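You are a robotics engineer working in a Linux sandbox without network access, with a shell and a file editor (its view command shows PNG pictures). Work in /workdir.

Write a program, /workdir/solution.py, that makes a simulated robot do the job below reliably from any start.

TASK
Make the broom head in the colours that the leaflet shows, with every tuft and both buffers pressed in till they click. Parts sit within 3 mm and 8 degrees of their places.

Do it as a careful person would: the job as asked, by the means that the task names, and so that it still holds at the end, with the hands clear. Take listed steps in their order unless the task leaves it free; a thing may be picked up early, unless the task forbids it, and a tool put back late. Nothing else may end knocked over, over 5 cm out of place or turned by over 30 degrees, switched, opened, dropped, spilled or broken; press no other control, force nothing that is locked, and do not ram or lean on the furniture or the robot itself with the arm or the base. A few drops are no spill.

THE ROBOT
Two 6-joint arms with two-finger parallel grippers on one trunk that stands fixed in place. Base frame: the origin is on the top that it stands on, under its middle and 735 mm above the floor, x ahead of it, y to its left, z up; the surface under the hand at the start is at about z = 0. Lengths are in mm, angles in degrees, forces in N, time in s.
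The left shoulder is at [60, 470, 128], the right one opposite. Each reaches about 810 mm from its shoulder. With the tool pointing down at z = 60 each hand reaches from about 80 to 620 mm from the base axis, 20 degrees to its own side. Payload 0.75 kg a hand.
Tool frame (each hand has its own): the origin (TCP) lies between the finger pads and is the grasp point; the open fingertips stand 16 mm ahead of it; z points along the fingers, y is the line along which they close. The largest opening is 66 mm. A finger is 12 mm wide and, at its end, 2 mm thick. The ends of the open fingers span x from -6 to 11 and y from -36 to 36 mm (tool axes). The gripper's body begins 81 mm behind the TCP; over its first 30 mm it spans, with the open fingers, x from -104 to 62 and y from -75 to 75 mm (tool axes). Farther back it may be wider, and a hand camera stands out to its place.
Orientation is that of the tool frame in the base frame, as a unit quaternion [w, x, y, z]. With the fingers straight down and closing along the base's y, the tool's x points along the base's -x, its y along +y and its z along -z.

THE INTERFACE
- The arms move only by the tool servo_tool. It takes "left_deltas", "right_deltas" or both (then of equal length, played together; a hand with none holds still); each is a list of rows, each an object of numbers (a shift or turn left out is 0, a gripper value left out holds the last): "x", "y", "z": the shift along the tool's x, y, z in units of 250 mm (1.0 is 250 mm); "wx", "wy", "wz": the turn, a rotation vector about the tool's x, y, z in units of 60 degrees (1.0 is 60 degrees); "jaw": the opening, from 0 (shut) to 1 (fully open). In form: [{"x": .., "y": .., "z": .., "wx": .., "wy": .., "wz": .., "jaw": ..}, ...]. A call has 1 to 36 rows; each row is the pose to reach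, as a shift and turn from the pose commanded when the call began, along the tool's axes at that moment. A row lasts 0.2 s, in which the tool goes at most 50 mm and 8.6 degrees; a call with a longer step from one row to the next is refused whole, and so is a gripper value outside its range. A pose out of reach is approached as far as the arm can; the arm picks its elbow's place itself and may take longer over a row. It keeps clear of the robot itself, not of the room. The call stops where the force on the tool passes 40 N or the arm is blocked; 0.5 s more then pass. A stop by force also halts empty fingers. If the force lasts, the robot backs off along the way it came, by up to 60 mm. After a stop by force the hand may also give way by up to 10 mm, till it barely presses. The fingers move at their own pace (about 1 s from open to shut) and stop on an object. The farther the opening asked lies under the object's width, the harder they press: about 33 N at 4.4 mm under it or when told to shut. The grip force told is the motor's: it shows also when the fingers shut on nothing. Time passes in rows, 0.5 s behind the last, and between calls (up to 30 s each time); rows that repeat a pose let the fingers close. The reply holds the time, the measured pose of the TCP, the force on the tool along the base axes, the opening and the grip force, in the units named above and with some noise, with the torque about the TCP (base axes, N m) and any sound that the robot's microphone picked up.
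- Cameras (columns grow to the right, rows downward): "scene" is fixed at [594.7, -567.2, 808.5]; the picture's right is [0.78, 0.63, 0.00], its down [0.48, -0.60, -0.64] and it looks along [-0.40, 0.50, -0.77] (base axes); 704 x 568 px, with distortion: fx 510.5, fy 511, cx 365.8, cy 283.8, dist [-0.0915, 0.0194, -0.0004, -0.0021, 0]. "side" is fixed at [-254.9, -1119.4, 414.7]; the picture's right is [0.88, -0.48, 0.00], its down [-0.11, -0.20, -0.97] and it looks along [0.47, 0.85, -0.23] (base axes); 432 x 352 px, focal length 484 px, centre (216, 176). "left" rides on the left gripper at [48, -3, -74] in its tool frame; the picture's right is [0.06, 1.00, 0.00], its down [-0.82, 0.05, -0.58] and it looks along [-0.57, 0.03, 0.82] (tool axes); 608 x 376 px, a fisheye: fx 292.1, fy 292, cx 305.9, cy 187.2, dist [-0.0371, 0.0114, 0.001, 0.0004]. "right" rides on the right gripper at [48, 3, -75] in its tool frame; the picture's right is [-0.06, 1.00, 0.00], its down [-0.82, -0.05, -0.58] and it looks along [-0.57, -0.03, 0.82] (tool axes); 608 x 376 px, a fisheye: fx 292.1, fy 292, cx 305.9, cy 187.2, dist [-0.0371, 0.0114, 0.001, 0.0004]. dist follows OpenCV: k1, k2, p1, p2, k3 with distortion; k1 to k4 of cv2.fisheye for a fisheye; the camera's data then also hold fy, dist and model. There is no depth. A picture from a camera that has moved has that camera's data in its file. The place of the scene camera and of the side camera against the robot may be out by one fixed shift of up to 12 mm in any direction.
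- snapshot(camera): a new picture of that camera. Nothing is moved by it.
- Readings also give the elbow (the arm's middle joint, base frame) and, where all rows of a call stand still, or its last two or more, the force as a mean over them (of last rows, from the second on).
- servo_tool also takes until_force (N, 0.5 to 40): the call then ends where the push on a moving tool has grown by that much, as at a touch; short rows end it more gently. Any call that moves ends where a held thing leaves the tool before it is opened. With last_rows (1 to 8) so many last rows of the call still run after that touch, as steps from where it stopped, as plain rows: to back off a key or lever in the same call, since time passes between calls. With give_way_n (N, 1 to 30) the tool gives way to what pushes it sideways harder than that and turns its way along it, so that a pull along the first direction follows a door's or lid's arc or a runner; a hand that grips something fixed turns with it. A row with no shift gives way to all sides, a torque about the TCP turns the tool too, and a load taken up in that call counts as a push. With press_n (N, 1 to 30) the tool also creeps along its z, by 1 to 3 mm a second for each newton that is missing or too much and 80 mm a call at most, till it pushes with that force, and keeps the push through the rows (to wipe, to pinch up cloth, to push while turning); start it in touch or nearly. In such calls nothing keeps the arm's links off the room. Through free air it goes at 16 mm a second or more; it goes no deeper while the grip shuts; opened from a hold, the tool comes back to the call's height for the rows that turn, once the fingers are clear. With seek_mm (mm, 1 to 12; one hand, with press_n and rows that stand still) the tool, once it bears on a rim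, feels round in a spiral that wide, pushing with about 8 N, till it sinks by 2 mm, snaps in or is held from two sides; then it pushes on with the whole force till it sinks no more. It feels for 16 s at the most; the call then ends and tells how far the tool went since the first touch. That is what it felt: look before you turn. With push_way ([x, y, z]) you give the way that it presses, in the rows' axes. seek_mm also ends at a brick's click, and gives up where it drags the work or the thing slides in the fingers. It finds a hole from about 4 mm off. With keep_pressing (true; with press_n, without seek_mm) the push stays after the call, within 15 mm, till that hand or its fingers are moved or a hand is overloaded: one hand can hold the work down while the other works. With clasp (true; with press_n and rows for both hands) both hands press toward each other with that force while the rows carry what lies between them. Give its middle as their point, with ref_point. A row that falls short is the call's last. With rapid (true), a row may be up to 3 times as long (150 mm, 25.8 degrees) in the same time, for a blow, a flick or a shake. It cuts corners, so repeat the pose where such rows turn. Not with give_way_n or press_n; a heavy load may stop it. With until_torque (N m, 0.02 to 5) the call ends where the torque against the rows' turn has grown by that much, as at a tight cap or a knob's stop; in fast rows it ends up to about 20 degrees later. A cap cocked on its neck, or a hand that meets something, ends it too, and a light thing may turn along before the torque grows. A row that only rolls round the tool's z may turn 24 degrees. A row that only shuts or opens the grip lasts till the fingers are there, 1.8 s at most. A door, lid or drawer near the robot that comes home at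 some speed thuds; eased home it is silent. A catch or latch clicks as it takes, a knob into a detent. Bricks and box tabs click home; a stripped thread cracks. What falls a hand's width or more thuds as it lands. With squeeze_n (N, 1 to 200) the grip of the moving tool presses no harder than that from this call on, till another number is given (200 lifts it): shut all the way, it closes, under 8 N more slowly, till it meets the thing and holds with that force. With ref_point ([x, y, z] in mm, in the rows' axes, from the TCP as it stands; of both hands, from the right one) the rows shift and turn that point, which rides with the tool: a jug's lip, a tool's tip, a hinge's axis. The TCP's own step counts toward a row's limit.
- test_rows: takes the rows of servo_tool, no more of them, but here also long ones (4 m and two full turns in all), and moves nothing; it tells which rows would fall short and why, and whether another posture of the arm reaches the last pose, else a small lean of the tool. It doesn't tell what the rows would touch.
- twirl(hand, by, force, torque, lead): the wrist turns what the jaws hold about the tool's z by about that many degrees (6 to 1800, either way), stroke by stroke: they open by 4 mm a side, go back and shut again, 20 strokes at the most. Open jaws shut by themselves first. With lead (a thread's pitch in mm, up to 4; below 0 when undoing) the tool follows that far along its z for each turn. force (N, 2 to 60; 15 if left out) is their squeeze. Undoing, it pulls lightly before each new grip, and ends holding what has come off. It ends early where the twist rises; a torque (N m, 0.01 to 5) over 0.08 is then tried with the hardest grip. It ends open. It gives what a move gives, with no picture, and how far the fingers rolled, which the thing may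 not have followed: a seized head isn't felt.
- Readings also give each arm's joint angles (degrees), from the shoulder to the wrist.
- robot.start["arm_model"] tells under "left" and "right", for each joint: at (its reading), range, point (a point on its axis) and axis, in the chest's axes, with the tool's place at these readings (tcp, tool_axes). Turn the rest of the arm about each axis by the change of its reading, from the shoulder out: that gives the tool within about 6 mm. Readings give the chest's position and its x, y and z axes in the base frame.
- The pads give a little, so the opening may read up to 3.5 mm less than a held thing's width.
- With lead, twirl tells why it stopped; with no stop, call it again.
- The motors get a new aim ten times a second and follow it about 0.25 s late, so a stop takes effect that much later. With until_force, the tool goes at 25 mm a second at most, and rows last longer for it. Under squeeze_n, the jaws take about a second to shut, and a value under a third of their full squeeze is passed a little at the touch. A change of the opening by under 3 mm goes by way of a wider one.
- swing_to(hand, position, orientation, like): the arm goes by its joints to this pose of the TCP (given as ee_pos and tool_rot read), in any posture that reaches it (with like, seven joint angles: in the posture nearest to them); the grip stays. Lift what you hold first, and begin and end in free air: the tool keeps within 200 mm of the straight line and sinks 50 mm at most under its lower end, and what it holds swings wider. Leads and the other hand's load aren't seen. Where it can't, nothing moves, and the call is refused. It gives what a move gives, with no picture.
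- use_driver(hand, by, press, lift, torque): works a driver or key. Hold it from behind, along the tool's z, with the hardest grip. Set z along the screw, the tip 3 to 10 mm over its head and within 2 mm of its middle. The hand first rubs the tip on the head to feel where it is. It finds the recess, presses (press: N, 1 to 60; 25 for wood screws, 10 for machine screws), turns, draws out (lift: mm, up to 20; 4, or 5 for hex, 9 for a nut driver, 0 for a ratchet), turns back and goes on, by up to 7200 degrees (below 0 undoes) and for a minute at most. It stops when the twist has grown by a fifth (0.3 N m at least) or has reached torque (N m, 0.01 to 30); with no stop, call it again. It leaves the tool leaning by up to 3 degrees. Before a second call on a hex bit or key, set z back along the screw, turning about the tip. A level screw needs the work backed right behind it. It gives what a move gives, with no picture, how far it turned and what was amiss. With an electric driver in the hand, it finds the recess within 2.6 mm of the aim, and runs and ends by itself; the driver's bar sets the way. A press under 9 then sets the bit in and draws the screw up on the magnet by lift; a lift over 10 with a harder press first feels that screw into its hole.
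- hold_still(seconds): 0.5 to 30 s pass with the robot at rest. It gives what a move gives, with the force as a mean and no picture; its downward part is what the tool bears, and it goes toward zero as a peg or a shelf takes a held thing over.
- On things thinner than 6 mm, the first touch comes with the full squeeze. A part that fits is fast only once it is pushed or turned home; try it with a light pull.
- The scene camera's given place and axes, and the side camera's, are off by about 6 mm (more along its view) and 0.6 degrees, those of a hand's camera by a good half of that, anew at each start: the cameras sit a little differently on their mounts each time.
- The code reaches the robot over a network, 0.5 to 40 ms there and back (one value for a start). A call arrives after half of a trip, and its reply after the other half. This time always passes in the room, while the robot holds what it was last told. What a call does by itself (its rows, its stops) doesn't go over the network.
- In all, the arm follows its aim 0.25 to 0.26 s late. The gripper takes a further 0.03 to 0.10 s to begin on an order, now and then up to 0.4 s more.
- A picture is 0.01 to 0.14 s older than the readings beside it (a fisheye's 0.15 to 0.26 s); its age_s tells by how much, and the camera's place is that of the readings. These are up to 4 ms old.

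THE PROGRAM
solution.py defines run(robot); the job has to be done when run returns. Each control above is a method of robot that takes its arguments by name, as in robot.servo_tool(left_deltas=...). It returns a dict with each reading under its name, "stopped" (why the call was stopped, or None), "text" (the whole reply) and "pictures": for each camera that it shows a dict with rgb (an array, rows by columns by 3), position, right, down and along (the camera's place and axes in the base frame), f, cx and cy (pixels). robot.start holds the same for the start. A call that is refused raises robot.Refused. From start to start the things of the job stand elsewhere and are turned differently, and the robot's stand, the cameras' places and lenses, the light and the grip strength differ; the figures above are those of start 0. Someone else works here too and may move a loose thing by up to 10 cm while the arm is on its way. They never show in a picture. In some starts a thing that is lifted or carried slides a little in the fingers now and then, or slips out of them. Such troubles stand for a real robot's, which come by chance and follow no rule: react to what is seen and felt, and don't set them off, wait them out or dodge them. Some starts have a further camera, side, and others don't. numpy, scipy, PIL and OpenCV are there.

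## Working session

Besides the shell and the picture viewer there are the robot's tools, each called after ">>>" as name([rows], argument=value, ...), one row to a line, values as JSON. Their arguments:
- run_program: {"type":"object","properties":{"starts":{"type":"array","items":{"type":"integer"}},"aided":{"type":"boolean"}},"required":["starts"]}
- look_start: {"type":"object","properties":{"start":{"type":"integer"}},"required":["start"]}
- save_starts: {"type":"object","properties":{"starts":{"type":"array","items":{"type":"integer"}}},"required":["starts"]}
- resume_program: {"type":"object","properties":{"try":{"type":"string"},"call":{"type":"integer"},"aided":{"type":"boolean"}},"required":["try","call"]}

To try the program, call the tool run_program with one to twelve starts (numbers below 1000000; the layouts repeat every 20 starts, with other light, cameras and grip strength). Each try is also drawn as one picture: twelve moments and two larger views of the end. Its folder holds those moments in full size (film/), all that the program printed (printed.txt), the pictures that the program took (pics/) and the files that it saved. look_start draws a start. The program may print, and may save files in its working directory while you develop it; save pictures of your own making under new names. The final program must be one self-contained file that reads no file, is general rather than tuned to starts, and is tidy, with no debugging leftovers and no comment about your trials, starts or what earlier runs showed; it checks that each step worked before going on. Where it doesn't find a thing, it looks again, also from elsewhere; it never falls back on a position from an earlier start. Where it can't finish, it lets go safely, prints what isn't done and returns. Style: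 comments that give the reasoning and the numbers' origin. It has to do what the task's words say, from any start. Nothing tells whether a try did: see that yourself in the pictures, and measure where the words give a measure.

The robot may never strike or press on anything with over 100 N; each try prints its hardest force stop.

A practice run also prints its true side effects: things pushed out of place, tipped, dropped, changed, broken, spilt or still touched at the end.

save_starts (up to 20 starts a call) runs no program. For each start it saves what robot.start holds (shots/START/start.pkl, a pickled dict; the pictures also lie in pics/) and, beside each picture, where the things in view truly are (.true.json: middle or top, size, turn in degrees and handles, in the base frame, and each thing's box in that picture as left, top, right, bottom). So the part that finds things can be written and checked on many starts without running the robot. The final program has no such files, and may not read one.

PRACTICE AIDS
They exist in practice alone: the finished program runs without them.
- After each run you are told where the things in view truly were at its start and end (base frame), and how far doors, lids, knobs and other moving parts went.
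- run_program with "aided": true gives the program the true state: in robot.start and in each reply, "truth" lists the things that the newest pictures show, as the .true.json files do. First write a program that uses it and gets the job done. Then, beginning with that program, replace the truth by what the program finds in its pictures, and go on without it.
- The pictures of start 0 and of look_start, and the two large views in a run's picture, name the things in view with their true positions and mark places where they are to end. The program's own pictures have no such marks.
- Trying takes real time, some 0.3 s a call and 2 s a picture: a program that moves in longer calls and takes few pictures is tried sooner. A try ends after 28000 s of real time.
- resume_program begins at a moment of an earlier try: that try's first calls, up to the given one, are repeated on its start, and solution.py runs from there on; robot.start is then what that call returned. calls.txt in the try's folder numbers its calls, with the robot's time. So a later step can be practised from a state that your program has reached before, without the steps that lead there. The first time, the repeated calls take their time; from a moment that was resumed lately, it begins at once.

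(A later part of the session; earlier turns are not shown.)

```bash
cd /workdir && awk '$1>=250 && $1<=800' runs/029_start64/say.txt | grep -v -E "push|drift|reply" | cut -c1-200 | head -60
```

```text
250 357s   gap 21.0 cream[18.1, -0.0, 68.8][-0.23, 0.0, -0.97]
250 357s  PUT cream[231.4, -88.5, 22.0] seat
254 366s PRINT dev drop [295.1, -34.6, 190.0]
254 366s PRINT Trying again: dropped
298 417s STOCK {'cream': 0, 'golden': 0, 'dark': 0, 'buffer': 0} cream[261.0, 41.4, 27.7][0.96, 0.1, 0.26]
298 417s PICK right cream[294.0, -35.8, 12.0] L 14 q [65.0, -54.0, 74.0, -9.0, 61.0, 56.0]
302 431s   look 0.88 cream[293.8, -35.8, 12.0] truth-[-0.9, 3.9, 0.0] tilt 0 [0.88]
308 438s   lower 0.47 n 4 start [-0.6, 0.1, 10.9] cross [0.34, 0.17, 0.47] end [0.34, 0.17, 0.47] F [0.3, 0.3, 1.6]
309 439s   gap 21.0 cream[20.1, 0.0, 68.2][-0.24, -0.0, -0.97]
309 439s  PUT cream[231.4, -88.5, 22.0] seat
312 445s   held 1.02 cream[20.3, 1.0, 67.5][-0.25, 0.0, -0.97] gap 21.0 q [62.0, -75.0, 83.0, 10.0, 69.0, -28.0] truth-[0.9, 3.8, 0.2] tilt 1
315 448s   held 1.04 cream[20.0, 0.7, 67.7][-0.25, 0.01, -0.97] gap 21.0 q [62.0, -73.0, 90.0, 11.0, 60.0, -30.0] truth-[-0.0, 3.2, 0.4] tilt 1
328 461s   lower 0.75 n 12 start [2.0, -1.9, 27.8] cross [0.1, 0.2, 15.9] end [0.14, 0.2, 0.75] F [-0.2, 1.0, 1.2]
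333 466s PICK right cream[382.6, -53.0, 12.0] L 14 q [51.0, -51.0, 68.0, 5.0, 58.0, -9.0]
336 470s   look 0.79 cream[382.9, -53.4, 12.0] truth-[-1.9, 5.4, 0.0] tilt 0 [0.79]
341 476s   lower -0.67 n 3 start [-1.3, -0.3, 9.5] cross [-0.24, -0.5, -0.67] end [-0.24, -0.5, -0.67] F [1.4, 0.5, 0.9]
342 478s   gap 21.0 cream[18.5, 0.0, 67.5][-0.24, -0.0, -0.97]
342 478s  PUT cream[231.1, -128.5, 22.0] seat
345 482s   held 1.05 cream[18.6, 0.8, 68.7][-0.23, -0.0, -0.97] gap 21.0 q [60.0, -82.0, 91.0, 10.0, 68.0, -31.0] truth-[0.9, 3.4, 1.1] tilt 1
348 485s   held 1.04 cream[18.2, 1.0, 68.4][-0.23, 0.0, -0.97] gap 20.6 q [60.0, -79.0, 98.0, 10.0, 59.0, -32.0] truth-[1.1, 2.6, 0.9] tilt 1
360 497s   lower 0.29 n 11 start [2.4, -2.0, 27.9] cross [-0.7, 0.5, 15.1] end [-0.29, 0.26, 0.29] F [0.7, 1.1, 0.6]
365 502s PICK right cream[347.4, -105.3, 12.0] L 14 q [56.0, -59.0, 81.0, -10.0, 60.0, 63.0]
368 508s   look 0.79 cream[347.8, -105.4, 12.0] truth-[-0.8, 4.4, 0.0] tilt 0 [0.79]
373 514s   lower -0.46 n 3 start [-1.0, 0.3, 9.6] cross [-0.02, -0.52, -0.46] end [-0.02, -0.52, -0.46] F [0.8, 0.2, 1.3]
374 516s   gap 21.0 cream[19.2, 0.0, 67.5][-0.24, -0.0, -0.97]
374 516s  PUT cream[189.1, -128.1, 22.0] seat
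377 519s   held 1.07 cream[17.8, 0.9, 66.9][-0.23, -0.03, -0.97] gap 21.0 q [76.0, -80.0, 89.0, -11.0, 77.0, 80.0] truth-[-0.1, 3.7, 0.6] tilt 1
380 522s   held 1.17 cream[17.6, 0.9, 67.3][-0.22, -0.03, -0.97] gap 21.0 q [76.0, -76.0, 94.0, -11.0, 70.0, 81.0] truth-[0.2, 2.8, 0.9] tilt 1
392 534s   lower 0.36 n 11 start [0.4, -1.2, 27.1] cross [-0.3, 0.4, 16.2] end [0.27, -0.07, 0.36] F [-0.1, 1.1, 1.9]
397 539s PICK left cream[261.0, 41.4, 27.7][0.96, 0.1, 0.26] L 35 q [-45.0, -26.0, 38.0, -31.0, 105.0, -53.0]
404 555s   look 1.13 cream[257.2, 41.9, 26.1][0.98, 0.07, 0.18] truth-[-0.5, 4.4, 0.6] tilt 85 [0.7, 0.6, 0.6, 1.1, 1.1, 1.1, 1.1]
404 555s PICK left cream[257.2, 41.9, 26.1][0.98, 0.07, 0.18] L 42 q [-46.0, -27.0, 40.0, -29.0, 103.0, -51.0]
410 561s   look 1.09 cream[258.0, 42.0, 27.3][0.98, 0.07, 0.18] truth-[-1.3, 4.3, -0.5] tilt 85 [0.7, 0.5, 0.5, 1.1, 1.1, 1.1, 0.9]
414 568s   lower 0.54 n 2 start [0.3, 0.3, 11.9] cross [0.42, -0.56, 0.54] end [0.42, -0.56, 0.54] F [0.6, -0.6, 0.3]
416 571s   gap 21.0 cream[45.6, 0.0, 53.6][-0.67, 0.0, -0.74]
416 571s  PUT cream[307.8, 170.9, 12.0] rack
419 580s   held 0.72 cream[43.9, 1.5, 55.7][-0.65, -0.02, -0.76] gap 21.0 q [-33.0, -88.0, 107.0, -43.0, 56.0, 77.0] truth-[-3.6, 4.4, 2.3] tilt 7
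422 582s   held 0.83 cream[43.9, 0.6, 57.2][-0.64, -0.01, -0.77] gap 21.0 q [-33.0, -83.0, 111.0, -47.0, 50.0, 84.0] truth-[-3.2, 5.4, 2.8] tilt 8
432 593s   lower 7.66 n 9 start [2.1, 6.6, 23.8] cross [1.6, 0.5, 12.2] end [1.3, -3.5, 7.7] F [0.0, -0.1, 7.3]
437 598s   held 0.81 cream[43.9, 1.1, 56.8][-0.64, -0.01, -0.77] gap 21.0 q [-33.0, -87.0, 105.0, -40.0, 57.0, 74.0] truth-[-3.3, 5.3, 2.5] tilt 11
440 601s   held 0.85 cream[44.3, -0.0, 56.8][-0.64, -0.0, -0.77] gap 21.0 q [-33.0, -83.0, 111.0, -46.0, 49.0, 82.0] truth-[-2.8, 5.0, 2.4] tilt 10
450 611s   lower 7.52 n 9 start [1.8, 6.7, 23.6] cross [0.6, -0.3, 13.0] end [0.8, -4.0, 7.5] F [1.8, -0.2, 7.2]
455 616s   held 0.86 cream[46.2, 0.8, 53.6][-0.68, -0.01, -0.74] gap 21.0 q [-33.0, -88.0, 105.0, -40.0, 56.0, 74.0] truth-[-2.7, 4.4, 2.0] tilt 12
458 620s   held 0.87 cream[46.4, 0.2, 53.4][-0.68, -0.0, -0.73] gap 21.0 q [-32.0, -84.0, 113.0, -50.0, 49.0, 87.0] truth-[-3.3, 4.3, 2.2] tilt 10
467 629s   lower 8.45 n 8 start [3.0, 8.0, 23.8] cross [0.1, 0.8, 14.5] end [0.4, -3.4, 8.5] F [-0.3, -0.3, 7.2]
472 634s   held 0.85 cream[47.3, -0.1, 52.7][-0.69, 0.0, -0.72] gap 21.0 q [-32.0, -88.0, 107.0, -44.0, 56.0, 78.0] truth-[-3.4, 5.2, 2.4] tilt 12
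475 638s   held 0.44 cream[46.0, -5.3, 53.2][-0.68, 0.05, -0.73] gap 7.0 q [-32.0, -84.0, 114.0, -52.0, 48.0, 90.0] truth-[0.2, -11.1, 59.7] tilt 91
475 638s   held 0.4 cream[45.8, -5.2, 53.4][-0.67, 0.06, -0.74] gap 7.0 q [-32.0, -84.0, 114.0, -52.0, 48.0, 90.0] truth-[-0.4, -11.0, 59.8] tilt 91
475 638s PRINT Trying again: the cream part is not properly in the hand
477 640s  PUT cream[212.7, 166.7, 12.0] lay40
512 683s   lower -0.12 n 32 start [-112.4, -9.7, 53.7] cross [-0.5, -0.3, 46.7] end [-0.0, 0.57, -0.12] F [0.8, -2.0, 0.5]
557 736s STOCK {'cream': 1, 'golden': 0, 'dark': 0, 'buffer': 0}
600 804s STOCK {'cream': 1, 'golden': 0, 'dark': 0, 'buffer': 0}
600 804s PRINT Trying again: no cream part is found that can be brought to a seat
644 874s STOCK {'cream': 1, 'golden': 0, 'dark': 0, 'buffer': 0}
687 947s STOCK {'cream': 1, 'golden': 0, 'dark': 0, 'buffer': 0}
687 947s PRINT Trying again: no cream part is found that can be brought to a seat
731 1026s STOCK {'cream': 1, 'golden': 0, 'dark': 0, 'buffer': 0}
774 1098s STOCK {'cream': 0, 'golden': 0, 'dark': 0, 'buffer': 0} cream[241.8, -33.7, 108.6][-0.13, -0.99, 0.09]
774 1098s PICK right cream[241.8, -33.7, 108.6][-0.13, -0.99, 0.09] L 35 q [49.0, -82.0, 121.0, 80.0, 33.0, 94.0]
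```

```bash
cd /workdir; ls; wc -l src/*.py
```

```text
cam.py
cfg.py
dev.py
e1.py
e2.py
e3.py
e4.py
e5.py
e6.py
e7.py
e_cal.py
ed.py
f1.py
f2.py
final_v5.py
final_v6.py
g1.py
g2.py
g3.py
g4.py
g5.py
g6.py
h1.py
h2.py
h3.py
h4.py
h5.py
h6.py
j1.py
j2.py
j3.py
j4.py
j5.py
j6.py
j7.py
j8.py
k1.py
k2.py
k3.py
k4.py
kin.py
lint.py
load_cfg.py
m1.py
m10.py
m11.py
m12.py
m13.py
m14.py
m15.py
m16.py
m2.py
m3.py
m4.py
m5.py
m6.py
m7.py
m7g.py
m8.py
m9.py
mk.sh
mont.py
n1.py
n2.py
n3.py
n4.py
n5.py
n6.py
n7.py
n8.py
n9.py
p1.py
p2.py
p3.py
pics
q1.py
q2.py
q3.py
r1.py
r2.py
r3.py
r4.py
recal.py
runm.sh
runn.sh
runs
s1.py
s2.sh
shots
solution.py
src
src_v1
src_v2
src_v3
src_v4
src_v5
src_v6
start0
state0.pkl
t1.py
t2.py
v
x1.py
x2.py
x3.py
x4.py
x5.py
xlib.py
    81 src/a_head.py
   232 src/b_arm.py
   235 src/c_view.py
   213 src/d_fit.py
   124 src/dbg.py
   339 src/e_find.py
   254 src/f_plan.py
   445 src/g_job.py
    46 src/spy.py
  1969 total
```

```bash
cd /workdir; cat src/g_job.py
```

```text
# Where the left hand goes to take pictures; the right one mirrors it. First, to find the stock: x, y, z.
FIRST_LOOKS = (215, 20, 215), (215, -40, 240), (250, 80, 240), (180, 20, 260), (290, 20, 260)
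# Round the stock and over a rack, with all joints in play: x and y from the stock, z, yaw, lean.
CALIBRATION_LOOKS = ((0, 30, 150, -50, 0), (-20, 60, 150, -30, 20), (10, 60, 170, 50, -10),
                     (70, 200, 200, 0, 0), (100, 260, 170, -20, 10))
# Over half the bench, so that each spot and the leaflet are seen several times: x from the stock, y, z, yaw.
STATIONS = ((45, 40, 220, 0), (95, 100, 220, 0), (45, 160, 220, 0), (45, 220, 220, -45), (145, 220, 220, -45),
            (145, 220, 220, 0), (65, 230, 220, 0), (95, 280, 220, 45), (195, 280, 220, 45), (195, 280, 220, 90),
            (45, 340, 220, 0), (45, 460, 220, 0), (145, 400, 270, -90), (245, 400, 270, -90))


class Job:
    def __init__(self, robot):
        self.arms = [Arm(robot, "left"), Arm(robot, "right")]
        self.calibration = Calibration(self.arms)
        self.bench = self.planner = None
        self.seats, self.placed, self.loose = [], [], []
        self.silent = []        # seats whose part is in and was pressed, but gave no click
        self.busy = None        # the arm that is over the work
        self.held = None        # what it holds, in its tool's frame
        self.views = []         # pictures of the loose parts as they are now

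    # Moving about

    @staticmethod
    def parked(arm):
        return np.array([300, 450 * arm.side, 280.0]), attitude(0)

    def use(self, arm):
        """Only one arm is over the work at a time."""
        if self.busy not in (None, arm):
            self.travel(self.busy, *self.parked(self.busy))
        self.busy = arm

    def travel(self, arm, p, axes, jaw=None):
        """Rise, cross above the tufts and come down to a pose. Long ways and turns keep well short of the leaflet."""
        self.use(arm)
        height = CARRY if self.held and self.held.is_tuft else OVER
        way = [(np.r_[at[:2], max(at[2], height)], turned) for at, turned in (arm.pose, (p, axes))]
        # The leaflet's foot is at least 250 mm beyond the stock, and the hand's body stands out by 104.
        short = self.calibration.stock.place[0] + 140 if self.calibration.stock else np.inf
        if max(at[0] for at, _ in way) > short and not alike(*way, 100, 20):
            way[1:1] = [(np.r_[min(at[0], short), at[1:]], turned) for at, turned in way]
        arm.move(*[arm.within_reach(*pose) for pose in way + [(p, axes)]], jaw=jaw)

    @staticmethod
    def rise(arm, z=OVER):
        p, axes = arm.pose
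        arm.move(arm.within_reach(np.r_[p[:2], max(p[2], z)], axes), step=25)

    # Looking

    def calibrate(self, arm):
        """Find the stock, then see it and a rack from several sides."""
        for x, y, z in FIRST_LOOKS:
            self.travel(arm, np.array([x, arm.side * y, z], float), attitude(0))
            if self.calibration.add(arm.look()):
                break
        else:
            raise Trouble("the stock is not to be seen")
        x0, y0 = self.calibration.stock.place[:2]
        for x, y, z, yaw, lean in CALIBRATION_LOOKS:
            arm.move((np.array([x0 + x, y0 + arm.side * y, z]), attitude(arm.side * yaw, lean)))
            self.views.append(arm.look())
            self.calibration.add(self.views[-1])

    def survey(self, arm, nth=0):
        """Pictures of an arm's half of the bench; each further round is taken from other places."""
        shift, spin = ((0, 0, 0), 0) if nth % 2 == 0 else ((-30, 35, -30), -20)
        views = []
        for station in STATIONS:
            p = (np.add(station[:3], shift) + [self.calibration.stock.place[0], 0, 0]) * [1, arm.side, 1]
            pose = p, attitude(arm.side * (station[3] + spin), -20)
            arm.move(pose) if views else self.travel(arm, *pose, jaw=66)
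            views.append(arm.look())
        return views

    def get_to_know_the_bench(self):
        for arm in self.arms:
            arm.swing(*self.parked(arm))
        for arm in self.arms:
            self.calibrate(arm)
            for view in self.survey(arm):
                self.views.append(view)
                self.calibration.add(view, refit=False)
            self.calibration.fit()
        self.bench = Bench(self.calibration.stock, self.arms)
        self.planner = Planner(self.bench, self.arms)
        for view in self.views:
            view.place(view.arm.error)
            self.bench.interpret(view)
        for nth in range(1, 4):
            self.bench.find_sheet(self.views)
            kinds = self.bench.read_leaflet(self.views)
            if kinds:
                break
            self.views += [self.bench.interpret(view) for arm in self.arms for view in self.survey(arm, nth)]
        else:
            raise Trouble("the leaflet could not be read")
        self.seats = [Part(kind, seat) for kind, seat in zip(kinds, self.bench.seats)]
        self.seats += [Part("buffer", self.bench.stock.at([*pin, STEP_Z - STOCK_Z])) for pin in PINS]
        self.take_stock(0.55)

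    def empty_seats(self, kind):
        return [seat for seat in self.seats if seat.kind == kind and seat not in self.placed]

    def missing(self):
        known = [part.kind for part in self.loose]
        return {kind: max(0, len(self.empty_seats(kind)) - known.count(kind)) for kind in KINDS}

    def others(self, part=None):
        return [other for other in self.placed + self.loose if other is not part]

    def take_stock(self, least):
        """Forget the loose parts that the pictures no longer show in their places, and search them for the missing."""
        def still_there(part):
            views = [view for view in views_of(self.views, part, 5) if np.linalg.norm(view.eye - part.foot) < 380]
            bench = self.bench.among(self.others(part))
            return len(views) < 3 or (fit_upright(views, part) if part.upright else fit_free(views, part, bench)) > 0.6

        self.loose = list(filter(still_there, self.loose))
        if any(self.missing().values()):
            self.loose += Search(self.views, self.bench, self.others()).parts(self.missing(), least)

    def search(self, nth):
        """Look for what is missing: on the side of the arm that last worked, then on the other.

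        Clutter matches a part by up to 0.7, so a poor match is believed only when there is nowhere else to look.
        """
        self.views = self.views[-len(STATIONS):]
        for arm, least in zip(sorted(self.arms, key=lambda arm: arm is not self.busy), (0.75, 0.55)):
            self.views += [self.bench.interpret(view) for view in self.survey(arm, nth)]
            self.take_stock(least)
            if not any(self.missing().values()):
                return

    def inspect(self, arm, part, axes):
        """Measure a part again from just above, as it may have rolled or been moved."""
        # The fingers hide nothing that lies 14 degrees from their direction, seen from the camera.
        sight, camera = axes @ ry(-14)[:, 2], axes @ [48, 0, -74]
        p = part.middle - camera + sight * (max(OVER - part.middle[2], 75) + camera[2]) / sight[2]
        level, tilted, self.views = copy.copy(part), copy.copy(part), []

        def look(aside):
            self.travel(arm, p + aside * axes[:, 1] * [1, 1, 0], axes, jaw=letting_go(part) + 8)
            self.views.append(self.bench.interpret(arm.look()))

        quality, found = 0, level
        if part.is_tuft and part.upright:
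            look(0)
            quality = fit_upright(self.views, level, 12)
        if quality < 0.7:
            look(-30)       # only two views tell how a part is tilted
            look(30)
            bench = self.bench.among(self.others(part))
            views = [without(view, bench.parts) for view in self.views]
            upright = [fit for fit in fit_seated(views, bench, part.kind) if math.dist(fit[1].middle, part.middle) < 60]
            if part.upright:
                upright.append((fit_upright(self.views, level, 12), level))
            fits = [(quality + 0.1, fit) for quality, fit in upright]       # the likelier poses
            fits += [(fit_free(views, tilted, bench), tilted), *fit_lying(views, bench, part.kind, part.middle)]
            quality, found = max(fits, key=first)
        if quality < 0.6:
            self.loose.remove(part)
            raise Trouble(f"the {part.kind} part is no longer where it was")
        seen = colours(self.views[-1], found.at(np.linspace(0.4, 0.95, 7) * found.length))
        part.foot, part.axis, self.views = found.foot, found.axis, []
        likest = max(KINDS[:3], key=seen.get)
        if part.is_tuft and seen[likest] > seen[part.kind] + 0.5:
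            taken_for, part.kind = part.kind, likest
            raise Trouble(f"the tuft that was taken for {taken_for} is {likest}")

    def look_over(self):
        """See from above that every seat still has its part, and count those that do not as empty."""
        views = []
        for arm in sorted(self.arms, key=lambda arm: arm is not self.busy):
            for y in (35, 125):
                self.travel(arm, self.bench.stock.at([-15, arm.side * y, 150]), attitude(0, -10), jaw=66)
                views.append(self.bench.interpret(arm.look()))
        for seat in self.seats:
            top = seat.at(seat.length) + ring(12) * 0.7 * seat.radius(seat.length)
            near = sorted(views, key=lambda view: math.dist(view.eye[:2], seat.foot[:2]))[:2]
            if max(colours(view, top)[seat.kind] for view in near) < 0.25:
                self.placed.remove(seat)

    # Handling

    def reach_for(self, move, opening):
        """Bring the fingers down to a part. Till it is in the hand, its place is unknown and this pose has failed."""
        _, part, arm, _, (p, axes), place = move
        self.travel(arm, np.r_[p[:2], max(OVER, p[2] + 40)], axes, jaw=opening)
        self.loose.remove(part)
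        self.planner.shunned.append(move.pose)
        # A makeshift has little to spare, so it is come to by small steps from over all that is near.
        # Its fingertips may come to rest on an edge beside the part, and still get hold of it.
        tops = [other.at([0, other.length])[:, 2].max() for other in [part] + self.others() if other.distance(p) < 35]
        height, enough = (10, 3) if place else (np.clip(max(tops, default=0) + 32 - p[2], 10, 70), 6)
        arm.hover(p, axes, TCP, height)
        if arm.lower(TCP, p, height - 10) > enough:
            raise Trouble(f"something is in the fingers' way to the {part.kind} part")

    def shove(self, move):
        _, part, arm, _, (p, axes), _ = move
        self.reach_for(move, FORK)
        way = SHOVE * unit((part.middle - p - axes @ FINGERTIPS) * [1, 1, 0])
        arm.move((p + way, axes), step=5)
        raise Trouble(f"no grasp had room at the {part.kind} part, so it was pushed on")

    def pick(self, move):
        _, part, arm, grasp, (p, axes), _ = move
        self.reach_for(move, grasp.opening)
        taken, clicks = part.into(*arm.pose), arm.clicks
        arm.grip(0)
        if arm.clicks > clicks:
            raise Trouble(f"the {part.kind} part was in a seat, and has clicked home between the fingers")
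        if not -7 < arm.gap - grasp.width < 4:      # the pads give, so the opening reads too small
            raise Trouble(f"the fingers did not close on the {part.kind} part")
        self.planner.shunned.pop()
        self.held = Part(part.kind, taken.foot * [1, 0, 1], unit(taken.axis * [1, 0, 1]))       # the pads centre it
        if not part.upright:
            out = self.planner.way_out(part, move.pose, grasp.width, self.others())
            arm.move(arm.within_reach(p + out, axes), step=10)

    def see_held(self, arm):
        """Measure how the part sits in the hand; it may have slid."""
        view = self.bench.interpret(arm.look())
        for spread in (1, 2.5) if arm.gap > 5 else ():
            part = self.held.out_of(*view.tool)
            if fit_held(view, part, spread) > 0.6:
                self.held = part.into(*view.tool)
                return view
        raise Trouble(f"the {self.held.kind} part is not properly in the hand")

    def drift(self, view, place):
        """How far from their reckoned places this view shows the holes around place."""
        rims = self.bench.seats * [1, 1, 0] + self.bench.height(self.bench.seats)[:, None] * UP
        pixels = find_holes(view)
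        shifts = [seen - rim for rim in rims if math.dist(rim[:2], place.foot[:2]) < 65
                  for seen in view.on_plane(pixels, rim[2]) if math.dist(seen, rim) < 6]
        return np.median(shifts, axis=0) if shifts else np.zeros(3)

    def bring_over(self, arm, place):
        """Carry the held part over place. Gives the tool's attitude there, and where the last view shows place."""
        # A tuft is first seen higher up: one that has swung in the fingers must not go down between the others.
        for height in (CARRY, OVER) if place.is_tuft else (OVER,):
            cost, pose = self.planner.pose_to_leave(arm, self.held, place, self.others())
            if cost == np.inf:
                raise Trouble(f"no room for the hand with the {place.kind} part")
            self.travel(arm, np.r_[pose[0][:2], height], pose[1])
            view = self.see_held(arm)
        return pose[1], place.foot + self.drift(view, place)

    def put(self, arm, place):
        """Bring the held part into a hole or onto a pin. In a seat it has to click; a rack only has to take it."""
        is_seat, clicks = place in self.seats, arm.clicks
        depth = (self.bench.height(place.foot) if place.is_tuft else PIN_TOP) - place.foot[2]
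        # After a second miss the aim goes round a circle, as a part finds its way from 1.5 mm off.
        for aside in [0 * UP] * 2 + list(2.2 * ring(6)):
            axes, goal = self.bring_over(arm, place)
            goal, foot = goal + aside, self.held.foot
            half_in = Part(place.kind, goal + depth / 2 * UP, place.axis)
            arm.hover(*aligned(self.held, half_in, axes), foot, depth / 2 + 14)
            left = arm.lower(foot, goal, depth + 1)
            if is_seat and left < depth - 4:
                self.press(arm, foot, goal, clicks)
                left = arm.where(foot)[2] - goal[2] if place.is_tuft else 0
            if left < 6 or arm.clicks > clicks:
                break
            arm.push(foot, 0)       # it stands on the rim, where it would topple
            self.rise(arm)
        else:
            raise Trouble(f"the {place.kind} part would not go in")
        # From here on it is never pulled: the stock is light, and would come out of its cradle.
        self.let_go(arm)
        if is_seat and arm.clicks > clicks:
            self.placed.append(place)
        else:
            self.loose.append(copy.copy(place))

    def lay(self, arm, place, doubt=0):
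        """Leave the held part at a place on the board. It is lowered by touch, from doubt mm higher than usual."""
        _, pose = self.planner.pose_to_leave(arm, self.held, place, self.others())
        if not pose:
            raise Trouble(f"no room to lay the {place.kind} part down")
        self.travel(arm, np.r_[pose[0][:2], OVER], pose[1])
        arm.hover(*pose, self.held.foot, 14 + doubt)
        arm.lower(self.held.foot, place.foot, 6 + doubt)
        self.let_go(arm)
        self.loose.append(copy.copy(place))

    def lay_anywhere(self, arm):
        """A part that is held anyhow may have swung, and hang lower than is thought."""
        self.lay(arm, self.planner.open_stand(arm, self.held, self.others()), 40)

    @staticmethod
    def press(arm, point, goal, clicks):
        """Press harder and harder till one more click is heard, which takes 3 to 20 N; tells whether it came."""
        for force in (6, 10, 15, 20, 25):
            if arm.clicks == clicks and arm.where(point)[2] > goal[2] - 6:      # any deeper, there is nothing to press
                arm.push(point, force)
        return arm.clicks > clicks

    def let_go(self, arm):
        """The joints' load comes off first, or the hand would jump; 2 N remain so as not to pull."""
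        arm.push(self.held.foot, 2)
        arm.grip(letting_go(self.held))
        self.held = None
        self.rise(arm)

    def poke(self, arm, part, seat, axes):
        """Press a part that is in its seat home with the shut fingertips."""
        top, clicks = seat.at(seat.length), arm.clicks
        p = top - axes @ FINGERTIPS
        self.travel(arm, np.r_[p[:2], OVER + 10], axes, jaw=0)
        arm.hover(p, axes, FINGERTIPS, 24)
        arm.lower(FINGERTIPS, top, 16)
        clicked = self.press(arm, FINGERTIPS, top, clicks)
        left = arm.where(FINGERTIPS)[2] - top[2]
        arm.push(FINGERTIPS, 0)
        self.rise(arm)
        if not clicked and abs(left) > 5:
            raise Trouble(f"the {part.kind} part could not be pressed home")
        self.loose.remove(part)
        self.placed.append(seat)
        if not clicked:
            self.silent.append(seat)

    def recover(self):
        """After a trouble: get the hand up and empty."""
        arm = self.busy
        if arm.gap < 5:
            self.held = None
        elif arm.shut and not self.held:
            arm.grip(min(arm.gap + 6, 66))
        self.rise(arm, CARRY)
        arm.swing(*arm.within_reach(*arm.pose))     # after a stop, the command is known only roughly
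        if self.held:
            self.lay_anywhere(arm)

    # The job

    def moves(self, kind):
        """Moves that bring a part of this kind nearer to a seat, the most wanted first; None for an impossible one."""
        plan, seats = self.planner, self.empty_seats(kind)
        # The outermost part goes first, which leaves the ones that both arms reach for the last seats.
        parts = [part for part in self.loose if part.kind == kind]
        parts.sort(key=lambda part: -abs(self.bench.stock.local(part.foot)[1]))
        # What is in its seat has only to be pressed. On a tuft's top the hand is above all its neighbours.
        for part in parts:
            for seat in filter(part.sits_in, seats):
                move = plan.next_move(seat, [seat], [] if seat.is_tuft else self.others(part))
                yield move and move._replace(part=part)
        # What has fallen on the stock is taken off before more tufts wall it in.
        for part in self.loose:
            if any(part.distance(seat.at([10, 45, 80])).min() < 25 for seat in self.seats):
                yield plan.move_aside(part, self.others(part))
        # A part's tilt in the hand is known well enough for a seat only if it stood upright before.
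        for relays in range(4):
            yield from (plan.next_move(part, seats, self.others(part), relays)
                        for part in parts if relays or part.upright)
        # No usual grasp has room: try a fair makeshift one, then clear the neighbours away.
        yield from (plan.makeshift(part, self.others(part), self.arms, 12) for part in parts)
        for other in self.loose:
            if any(other is not part and math.dist(other.middle, part.middle) < 90 for part in parts):
                yield plan.move_aside(other, self.others(other))
        # Still none: a poor grasp, a push out of the corner, any grasp at all.
        for part in parts:
            yield plan.makeshift(part, self.others(part), self.arms, 20)
            yield plan.shove(part, self.others(part), self.arms)
            yield plan.makeshift(part, self.others(part), self.arms)

    def step(self, move):
        """Carry out a move, unless the part turns out to lie so that it has to be planned anew."""
        _, part, arm, grasp, (_, axes), place = move
        self.inspect(arm, part, axes)
        if any(map(part.sits_in, self.empty_seats(part.kind))):     # it may have clicked already, so it is not pulled
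            if place in self.seats and part.sits_in(place):
                self.poke(arm, part, place, axes)
        elif not grasp:
            if move := self.planner.shove(part, self.others(part), [arm]):
                self.shove(move)
        elif not place:
            if move := self.planner.makeshift(part, self.others(part), [arm]):
                self.pick(move)
                self.lay_anywhere(arm)
        elif part.upright or place not in self.seats:
            _, pose = self.planner.pose_to_take(arm, grasp, part, self.others(part))
            if pose:
                self.pick(move._replace(pose=pose))
                leave = self.put if place in self.seats or self.planner.is_hole(place) else self.lay
                leave(arm, place)

    def work(self):
        """The leaflet's order is that of KINDS. Each of the 16 parts takes one to four moves."""
        troubles, upset = [], False     # how many parts were set at each trouble; whether the last is still to mend
        for _ in range(120):
            try:
                if upset:
                    self.recover()
                    self.search(len(troubles) - 1)
                    upset = False
                if len(self.placed) == len(self.seats):
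                    self.look_over()
                kinds = [kind for kind in KINDS if self.empty_seats(kind)]
                if not kinds:
                    return
                move = next(filter(None, self.moves(kinds[0])), None)
                if not move:
                    self.planner.shunned.clear()        # a pose that has failed once is better than none
                    raise Trouble(f"no {kinds[0]} part is found that can be brought to a seat")
                self.step(move)
            except Trouble as trouble:
                troubles.append(len(self.placed))
                if troubles.count(len(self.placed)) == 10:
                    raise
                print(f"Trying again: {trouble}")
                upset = True
        raise Trouble("too many moves led nowhere")

    def report(self):
        if not self.seats:
            print("Not done: no part was set.")
        for kind in KINDS:
            if self.empty_seats(kind):
                print(f"Not done: {len(self.empty_seats(kind))} {kind} part(s) are not set.")
        for seat in self.silent:
            print(f"Not sure: the {seat.kind} part at {seat.foot[:2].round()} was pressed, but gave no click.")
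        if self.seats and len(self.placed) == len(self.seats) and not self.silent:
            print("Done: all tufts and both buffers clicked home.")


def run(robot):
    job = Job(robot)
    try:
        job.get_to_know_the_bench()
        job.work()
    except Exception as trouble:        # whatever it is, the hand still has to be emptied and taken away
        print(f"Stopped: {trouble}")
    try:
        if job.busy:
            job.recover()
        job.use(None)
    except Trouble as trouble:
        print(f"The hand is not clear: {trouble}")
    job.report()
```

```bash
cd /workdir; ./mk.sh; grep -n "cfg\|CFG\|say(" solution.py | head; cat src/b_arm.py
```

```text
class Arm:
    """One arm: its kinematics, what its readings are off by, and moves that allow for its friction.

    Joint angles here are the six of a plain elbow arm with a ball wrist. A pose is a true one,
    that is, corrected by self.error, unless it is called read or commanded.
    """

    WRIST_TO_TOOL = np.array([[0, 0, 1.0], [0, 1, 0], [-1, 0, 0]])
    # A joint comes to rest this many degrees short of its command, whichever way it last went.
    FRICTION = np.array([0.28, 0.65, 0.5, 0.15, 0.15, 0.35])
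    STIFFNESS = np.array([400, 230, 340, 60, 100, 30.0])        # N m per radian of lag, from force and lag
    # The ranges of robot.start["arm_model"] less a margin; elbow and wrist also keep 20 degrees from straight.
    MID_RANGE, HALF_RANGE = np.array([0, -80, 89, 0, 70.5, 0]), np.array([150, 66, 69, 160, 50.5, 165])

    def __init__(self, robot, name):
        self.robot, self.name = robot, name
        self.side = 1 if name == "left" else -1
        model = robot.start["arm_model"][name]
        points = np.array(model["point"])
        self.shoulder = robot.start["chest position"] + points[1] @ np.array(robot.start["chest axes"])
        self.links = np.linalg.norm(np.diff([points[1], points[3], points[5], model["tcp"]], axis=0), axis=1)
        # Six joint zeros, the camera's shift and turn on its mount, two joints' flex, the shoulder's shift.
        self.error = np.zeros(17)
        self.board_colour = np.float32([150, 135, 105])     # as this arm's camera last saw it
        self.clicks = 0         # parts heard to snap in, less those heard to pop out again
        self.shut = False       # whether the fingers were last told to shut
        self.read(robot.start)
        self.command = self.read_pose

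    def read(self, reply):
        w, x, y, z = reply[self.name + "_tool_rot"]
        self.read_pose = np.array(reply[self.name + "_ee_pos"]), Rotation.from_quat([x, y, z, w]).as_matrix()
        self.q = self.ik(*self.read_pose)
        self.gap = reply[self.name + "_finger_gap"]
        self.force = np.array(reply[self.name + "_contact_force"])
        heard = str(reply.get("heard"))
        self.clicks += ("snap" in heard) - ("pop" in heard)

    def chain(self, q):
        """Elbow, wrist, TCP and the tool's axes at these joint angles."""
        upper = rz(q[0]) @ ry(q[1])
        fore = upper @ ry(q[2])
        hand = fore @ rx(q[3]) @ ry(q[4]) @ rx(q[5])
        elbow = self.shoulder + upper[:, 0] * self.links[0]
        wrist = elbow + fore[:, 0] * self.links[1]
        return elbow, wrist, wrist + hand[:, 0] * self.links[2], hand @ self.WRIST_TO_TOOL

    def fk(self, q):
        return self.chain(q)[2:]

    def ik(self, p, axes):
        """Elbow-up joint angles for a pose; beyond reach, those of the stretched arm."""
        a, b, c = self.links
        w = p - axes[:, 2] * c - self.shoulder
        r, d = math.hypot(w[0], w[1]), np.linalg.norm(w)
        upper = math.atan2(w[2], r) + math.acos(min(1.0, (d * d + a * a - b * b) / (2 * d * a)))
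        fore = math.atan2(w[2] - a * math.sin(upper), r - a * math.cos(upper))
        m = (rz(heading(w)) @ ry(-math.degrees(fore))).T @ axes @ self.WRIST_TO_TOOL.T
        wrist = math.atan2(m[1, 0], -m[2, 0]), math.acos(np.clip(m[0, 0], -1, 1)), math.atan2(m[0, 1], m[0, 2])
        return np.r_[heading(w), np.degrees([-upper, upper - fore, *wrist])]

    def offsets(self, q, error):
        """True joint angles less read ones: fixed zeros, and flex that grows with the lever of the load."""
        lever = math.cos(math.radians(q[1])), math.cos(math.radians(q[1] + q[2] + q[4]))
        return error[:6] + [0, error[12] * lever[0], 0, 0, error[13] * lever[1], 0]

    def true_pose(self, q, error):
        p, axes = self.fk(q + self.offsets(q, error))
        return p + error[14:], axes

    @property
    def pose(self):
        return self.true_pose(self.q, self.error)

    def where(self, point):
        """The place of a point that rides with the tool."""
        p, axes = self.pose
        return p + axes @ point

    def levers(self, q, point):
        """How far such a point goes for a degree of each joint, as columns."""
        places = [p + axes @ point for p, axes in map(self.fk, q + 0.01 * np.eye(7, 6))]
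        return (np.array(places[:6]) - places[6]).T / 0.01

    @staticmethod
    def sag(q):
        """Command less angle in the middle of each joint's friction: the arm's weight draws it down."""
        return np.array([0, -0.4 - 1.2 * math.cos(math.radians(q[1])), -0.65, 0, 0, 0])

    def aim(self, p, axes):
        """The joint readings at which the tool truly has this pose."""
        q = self.ik(p - self.error[14:], axes)
        return q - self.offsets(q, self.error)

    def strain(self, p, axes):
        """0 with all joints in mid-range, 1 or more with one some degrees from its limit or from straight."""
        return np.abs((self.aim(p, axes) - self.MID_RANGE) / self.HALF_RANGE).max()

    def within_reach(self, p, axes):
        """This pose, drawn toward the shoulder as far as the elbow needs to stay bent."""
        inward = unit((self.shoulder - p) * [1, 1, 0])
        for _ in range(60):
            if self.aim(p, axes)[2] >= self.MID_RANGE[2] - self.HALF_RANGE[2]:
                break
            p = p + 3 * inward
        return p, axes

    def call(self, control, **arguments):
        try:
            reply = control(**arguments)
        except self.robot.Refused as refusal:
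            raise Trouble(f"the {self.name} arm's move was refused ({refusal})") from None
        self.read(reply)
        if reply["stopped"]:
            # The command is now where the arm was at the stop; since then it has sagged. See swing().
            self.command = self.fk(self.q + self.sag(self.q))
            raise Trouble(f"the {self.name} arm was {reply['stopped']}")

    def servo(self, poses, jaw=None):
        """Play commanded poses as rows, in as many calls as they need; jaw is the opening in mm."""
        poses, self.shut = self.in_small_steps(poses), self.shut if jaw is None else jaw == 0
        while poses:
            p0, axes0 = self.command
            rows = []
            for p, axes in poses[:36]:
                spin = rotvec(axes0.T @ axes)
                if rows and np.linalg.norm(spin) > 160:     # a rotation vector wraps round at 180
                    break
                row = dict(zip(("x", "y", "z", "wx", "wy", "wz"), np.r_[axes0.T @ (p - p0) / 250, spin / 60].tolist()))
                if jaw is not None:
                    row["jaw"] = jaw / 66
                rows.append(row)
            self.call(self.robot.servo_tool, **{self.name + "_deltas": rows})
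            self.command, poses = poses[len(rows) - 1], poses[len(rows):]

    def move(self, *waypoints, jaw=None, step=35.0):
        """Go in straight lines through true poses (p, axes), by about step mm a row."""
        path, q0, p0 = [], self.q, self.pose[0]
        for p, axes in waypoints:
            q1 = self.aim(p, axes)
            by = q1 - q0
            spin = abs(by[1] + by[2] + by[4]) + abs(by[3]) + abs(by[0] - by[5])     # pitch, bank and yaw
            n = max(1, math.ceil(max(np.linalg.norm(p - p0) / step, spin / 6.5)))
            for t in np.arange(1, n + 1) / n:
                # Blending the joints turns the hand the way that its wrist can go.
                path.append(self.aim(p0 + t * (p - p0), self.true_pose(q0 + t * by, self.error)[1]))
            q0, p0 = q1, np.asarray(p, float)
        before, lead = self.q, self.ik(*self.command) - self.q - self.sag(self.q)
        poses = []
        for q in path:
            # Each joint's command leads by its friction; a joint that has hardly to move keeps its lead.
            share = np.minimum(1, np.abs(q - before) / 0.12)
            lead = np.clip(lead + share * (np.sign(q - before) * self.FRICTION - lead), -self.FRICTION, self.FRICTION)
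            poses.append(self.fk(q + self.sag(q) + lead))
            before = q
        self.servo(poses + poses[-1:], jaw)

    def in_small_steps(self, poses):
        """Split steps that are longer than a row may be (50 mm, 8.6 degrees)."""
        out, (p0, axes0) = [], self.command
        for p, axes in poses:
            spin = rotvec(axes0.T @ axes)
            n = max(1, math.ceil(max(np.linalg.norm(p - p0) / 48, np.linalg.norm(spin) / 8.3)))
            out += [(p0 + (p - p0) * k / n, axes0 @ turn(spin * k / n)) for k in range(1, n + 1)]
            p0, axes0 = p, axes
        return out

    def bends(self, q, point, shift):
        """The turns of the elbow and of the wrist's two bends that shift a point of the tool by so much."""
        return np.r_[0, 0, np.linalg.solve(self.levers(q, point)[:, 2:5], shift), 0]

    def hover(self, p, axes, point, height):
        """Come straight down to where lower() starts from, if it is to pass this pose after height mm."""
        q = self.aim(p, axes)
        start = self.true_pose(q + self.bends(q, point, height * UP), self.error)
        self.move(self.within_reach(np.r_[p[:2], max(self.pose[0][2], start[0][2])], axes), start, step=12)

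    def lower(self, point, goal, free=0.0):
        """Take a point of the tool down to goal by steps, till it is there, sticks or clicks; gives the height left.

        Friction leaves the first two joints a slack of 5 to 12 mm at the tool, so they stay as they
        are. Each step is commanded from where the joints are, which bounds the push at a touch. Till
        free mm over the goal nothing can be touched, and what the steps miss by is learnt. A roll out
        and back, which swings the point by 1.4 mm at the most, halves the scatter of a step.
        """
        trim, stalls, clicks = np.zeros(6), 0, self.clicks
        roll = np.r_[0, 0, 0, 0, 0, 80 / max(20, math.hypot(*point[:2]))]
        for _ in range(50):
            now = self.where(point)
            left = now[2] - goal[2]
            if left < 0.8 or stalls == 3 or self.clicks > clicks:
                break
            by = self.bends(self.q, point, np.r_[(goal - now)[:2], -min(left, 2.5) - 0.8 * stalls])
            moving = np.abs(by) > 0.07
            present_lead = self.ik(*self.command) - self.q
            lead = np.where(moving, self.sag(self.q) + np.sign(by) * self.FRICTION + trim, present_lead)
            aim = self.q + by
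            self.servo([self.fk(aim + lead + roll), self.fk(aim + lead)])
            if left > free + 2.5:
                trim += 0.5 * moving * (aim - self.q)
            stalls = stalls + 1 if now[2] - self.where(point)[2] < 0.7 else 0
        return self.where(point)[2] - goal[2]

    def grip(self, opening):
        """Rows that repeat the pose give the fingers their time."""
        self.servo([self.command] * 3, opening)

    def push(self, point, force):
        """Stay here, and bear down with a point of the tool by so many N, as far as friction lets it be known.

        A command that only lay deeper would also push sideways, as the joints give unequally.
        """
        torques = -force * np.degrees(self.levers(self.q, point)[2]) / 1000
        self.servo([self.fk(self.q + self.sag(self.q) + np.degrees(torques / self.STIFFNESS))] * 2)

    def swing(self, p, axes):
        """Go by the joints. As the pose is an absolute one, the command is known again afterwards."""
        q = self.aim(p, axes)
        p, axes = self.fk(q + self.sag(q))
        x, y, z, w = Rotation.from_matrix(axes).as_quat().tolist()
        # The robot counts seven joints, from the zeros and in the senses of robot.start["arm_model"].
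        like = [-self.side * q[0], q[1] + 78.8, 0, q[2] + 11.2, -self.side * q[3], q[4], -self.side * q[5]]
        self.call(self.robot.swing_to, hand=self.name, position=p.tolist(), orientation=[w, x, y, z],
                  like=[float(angle) for angle in like])
        self.command = p, axes

    def look(self):
        """A picture is up to 0.26 s old, so the arm first stands still."""
        self.read(self.robot.hold_still(seconds=0.5))
        return View(self, self.robot.snapshot(camera=self.name)["pictures"][self.name])
```

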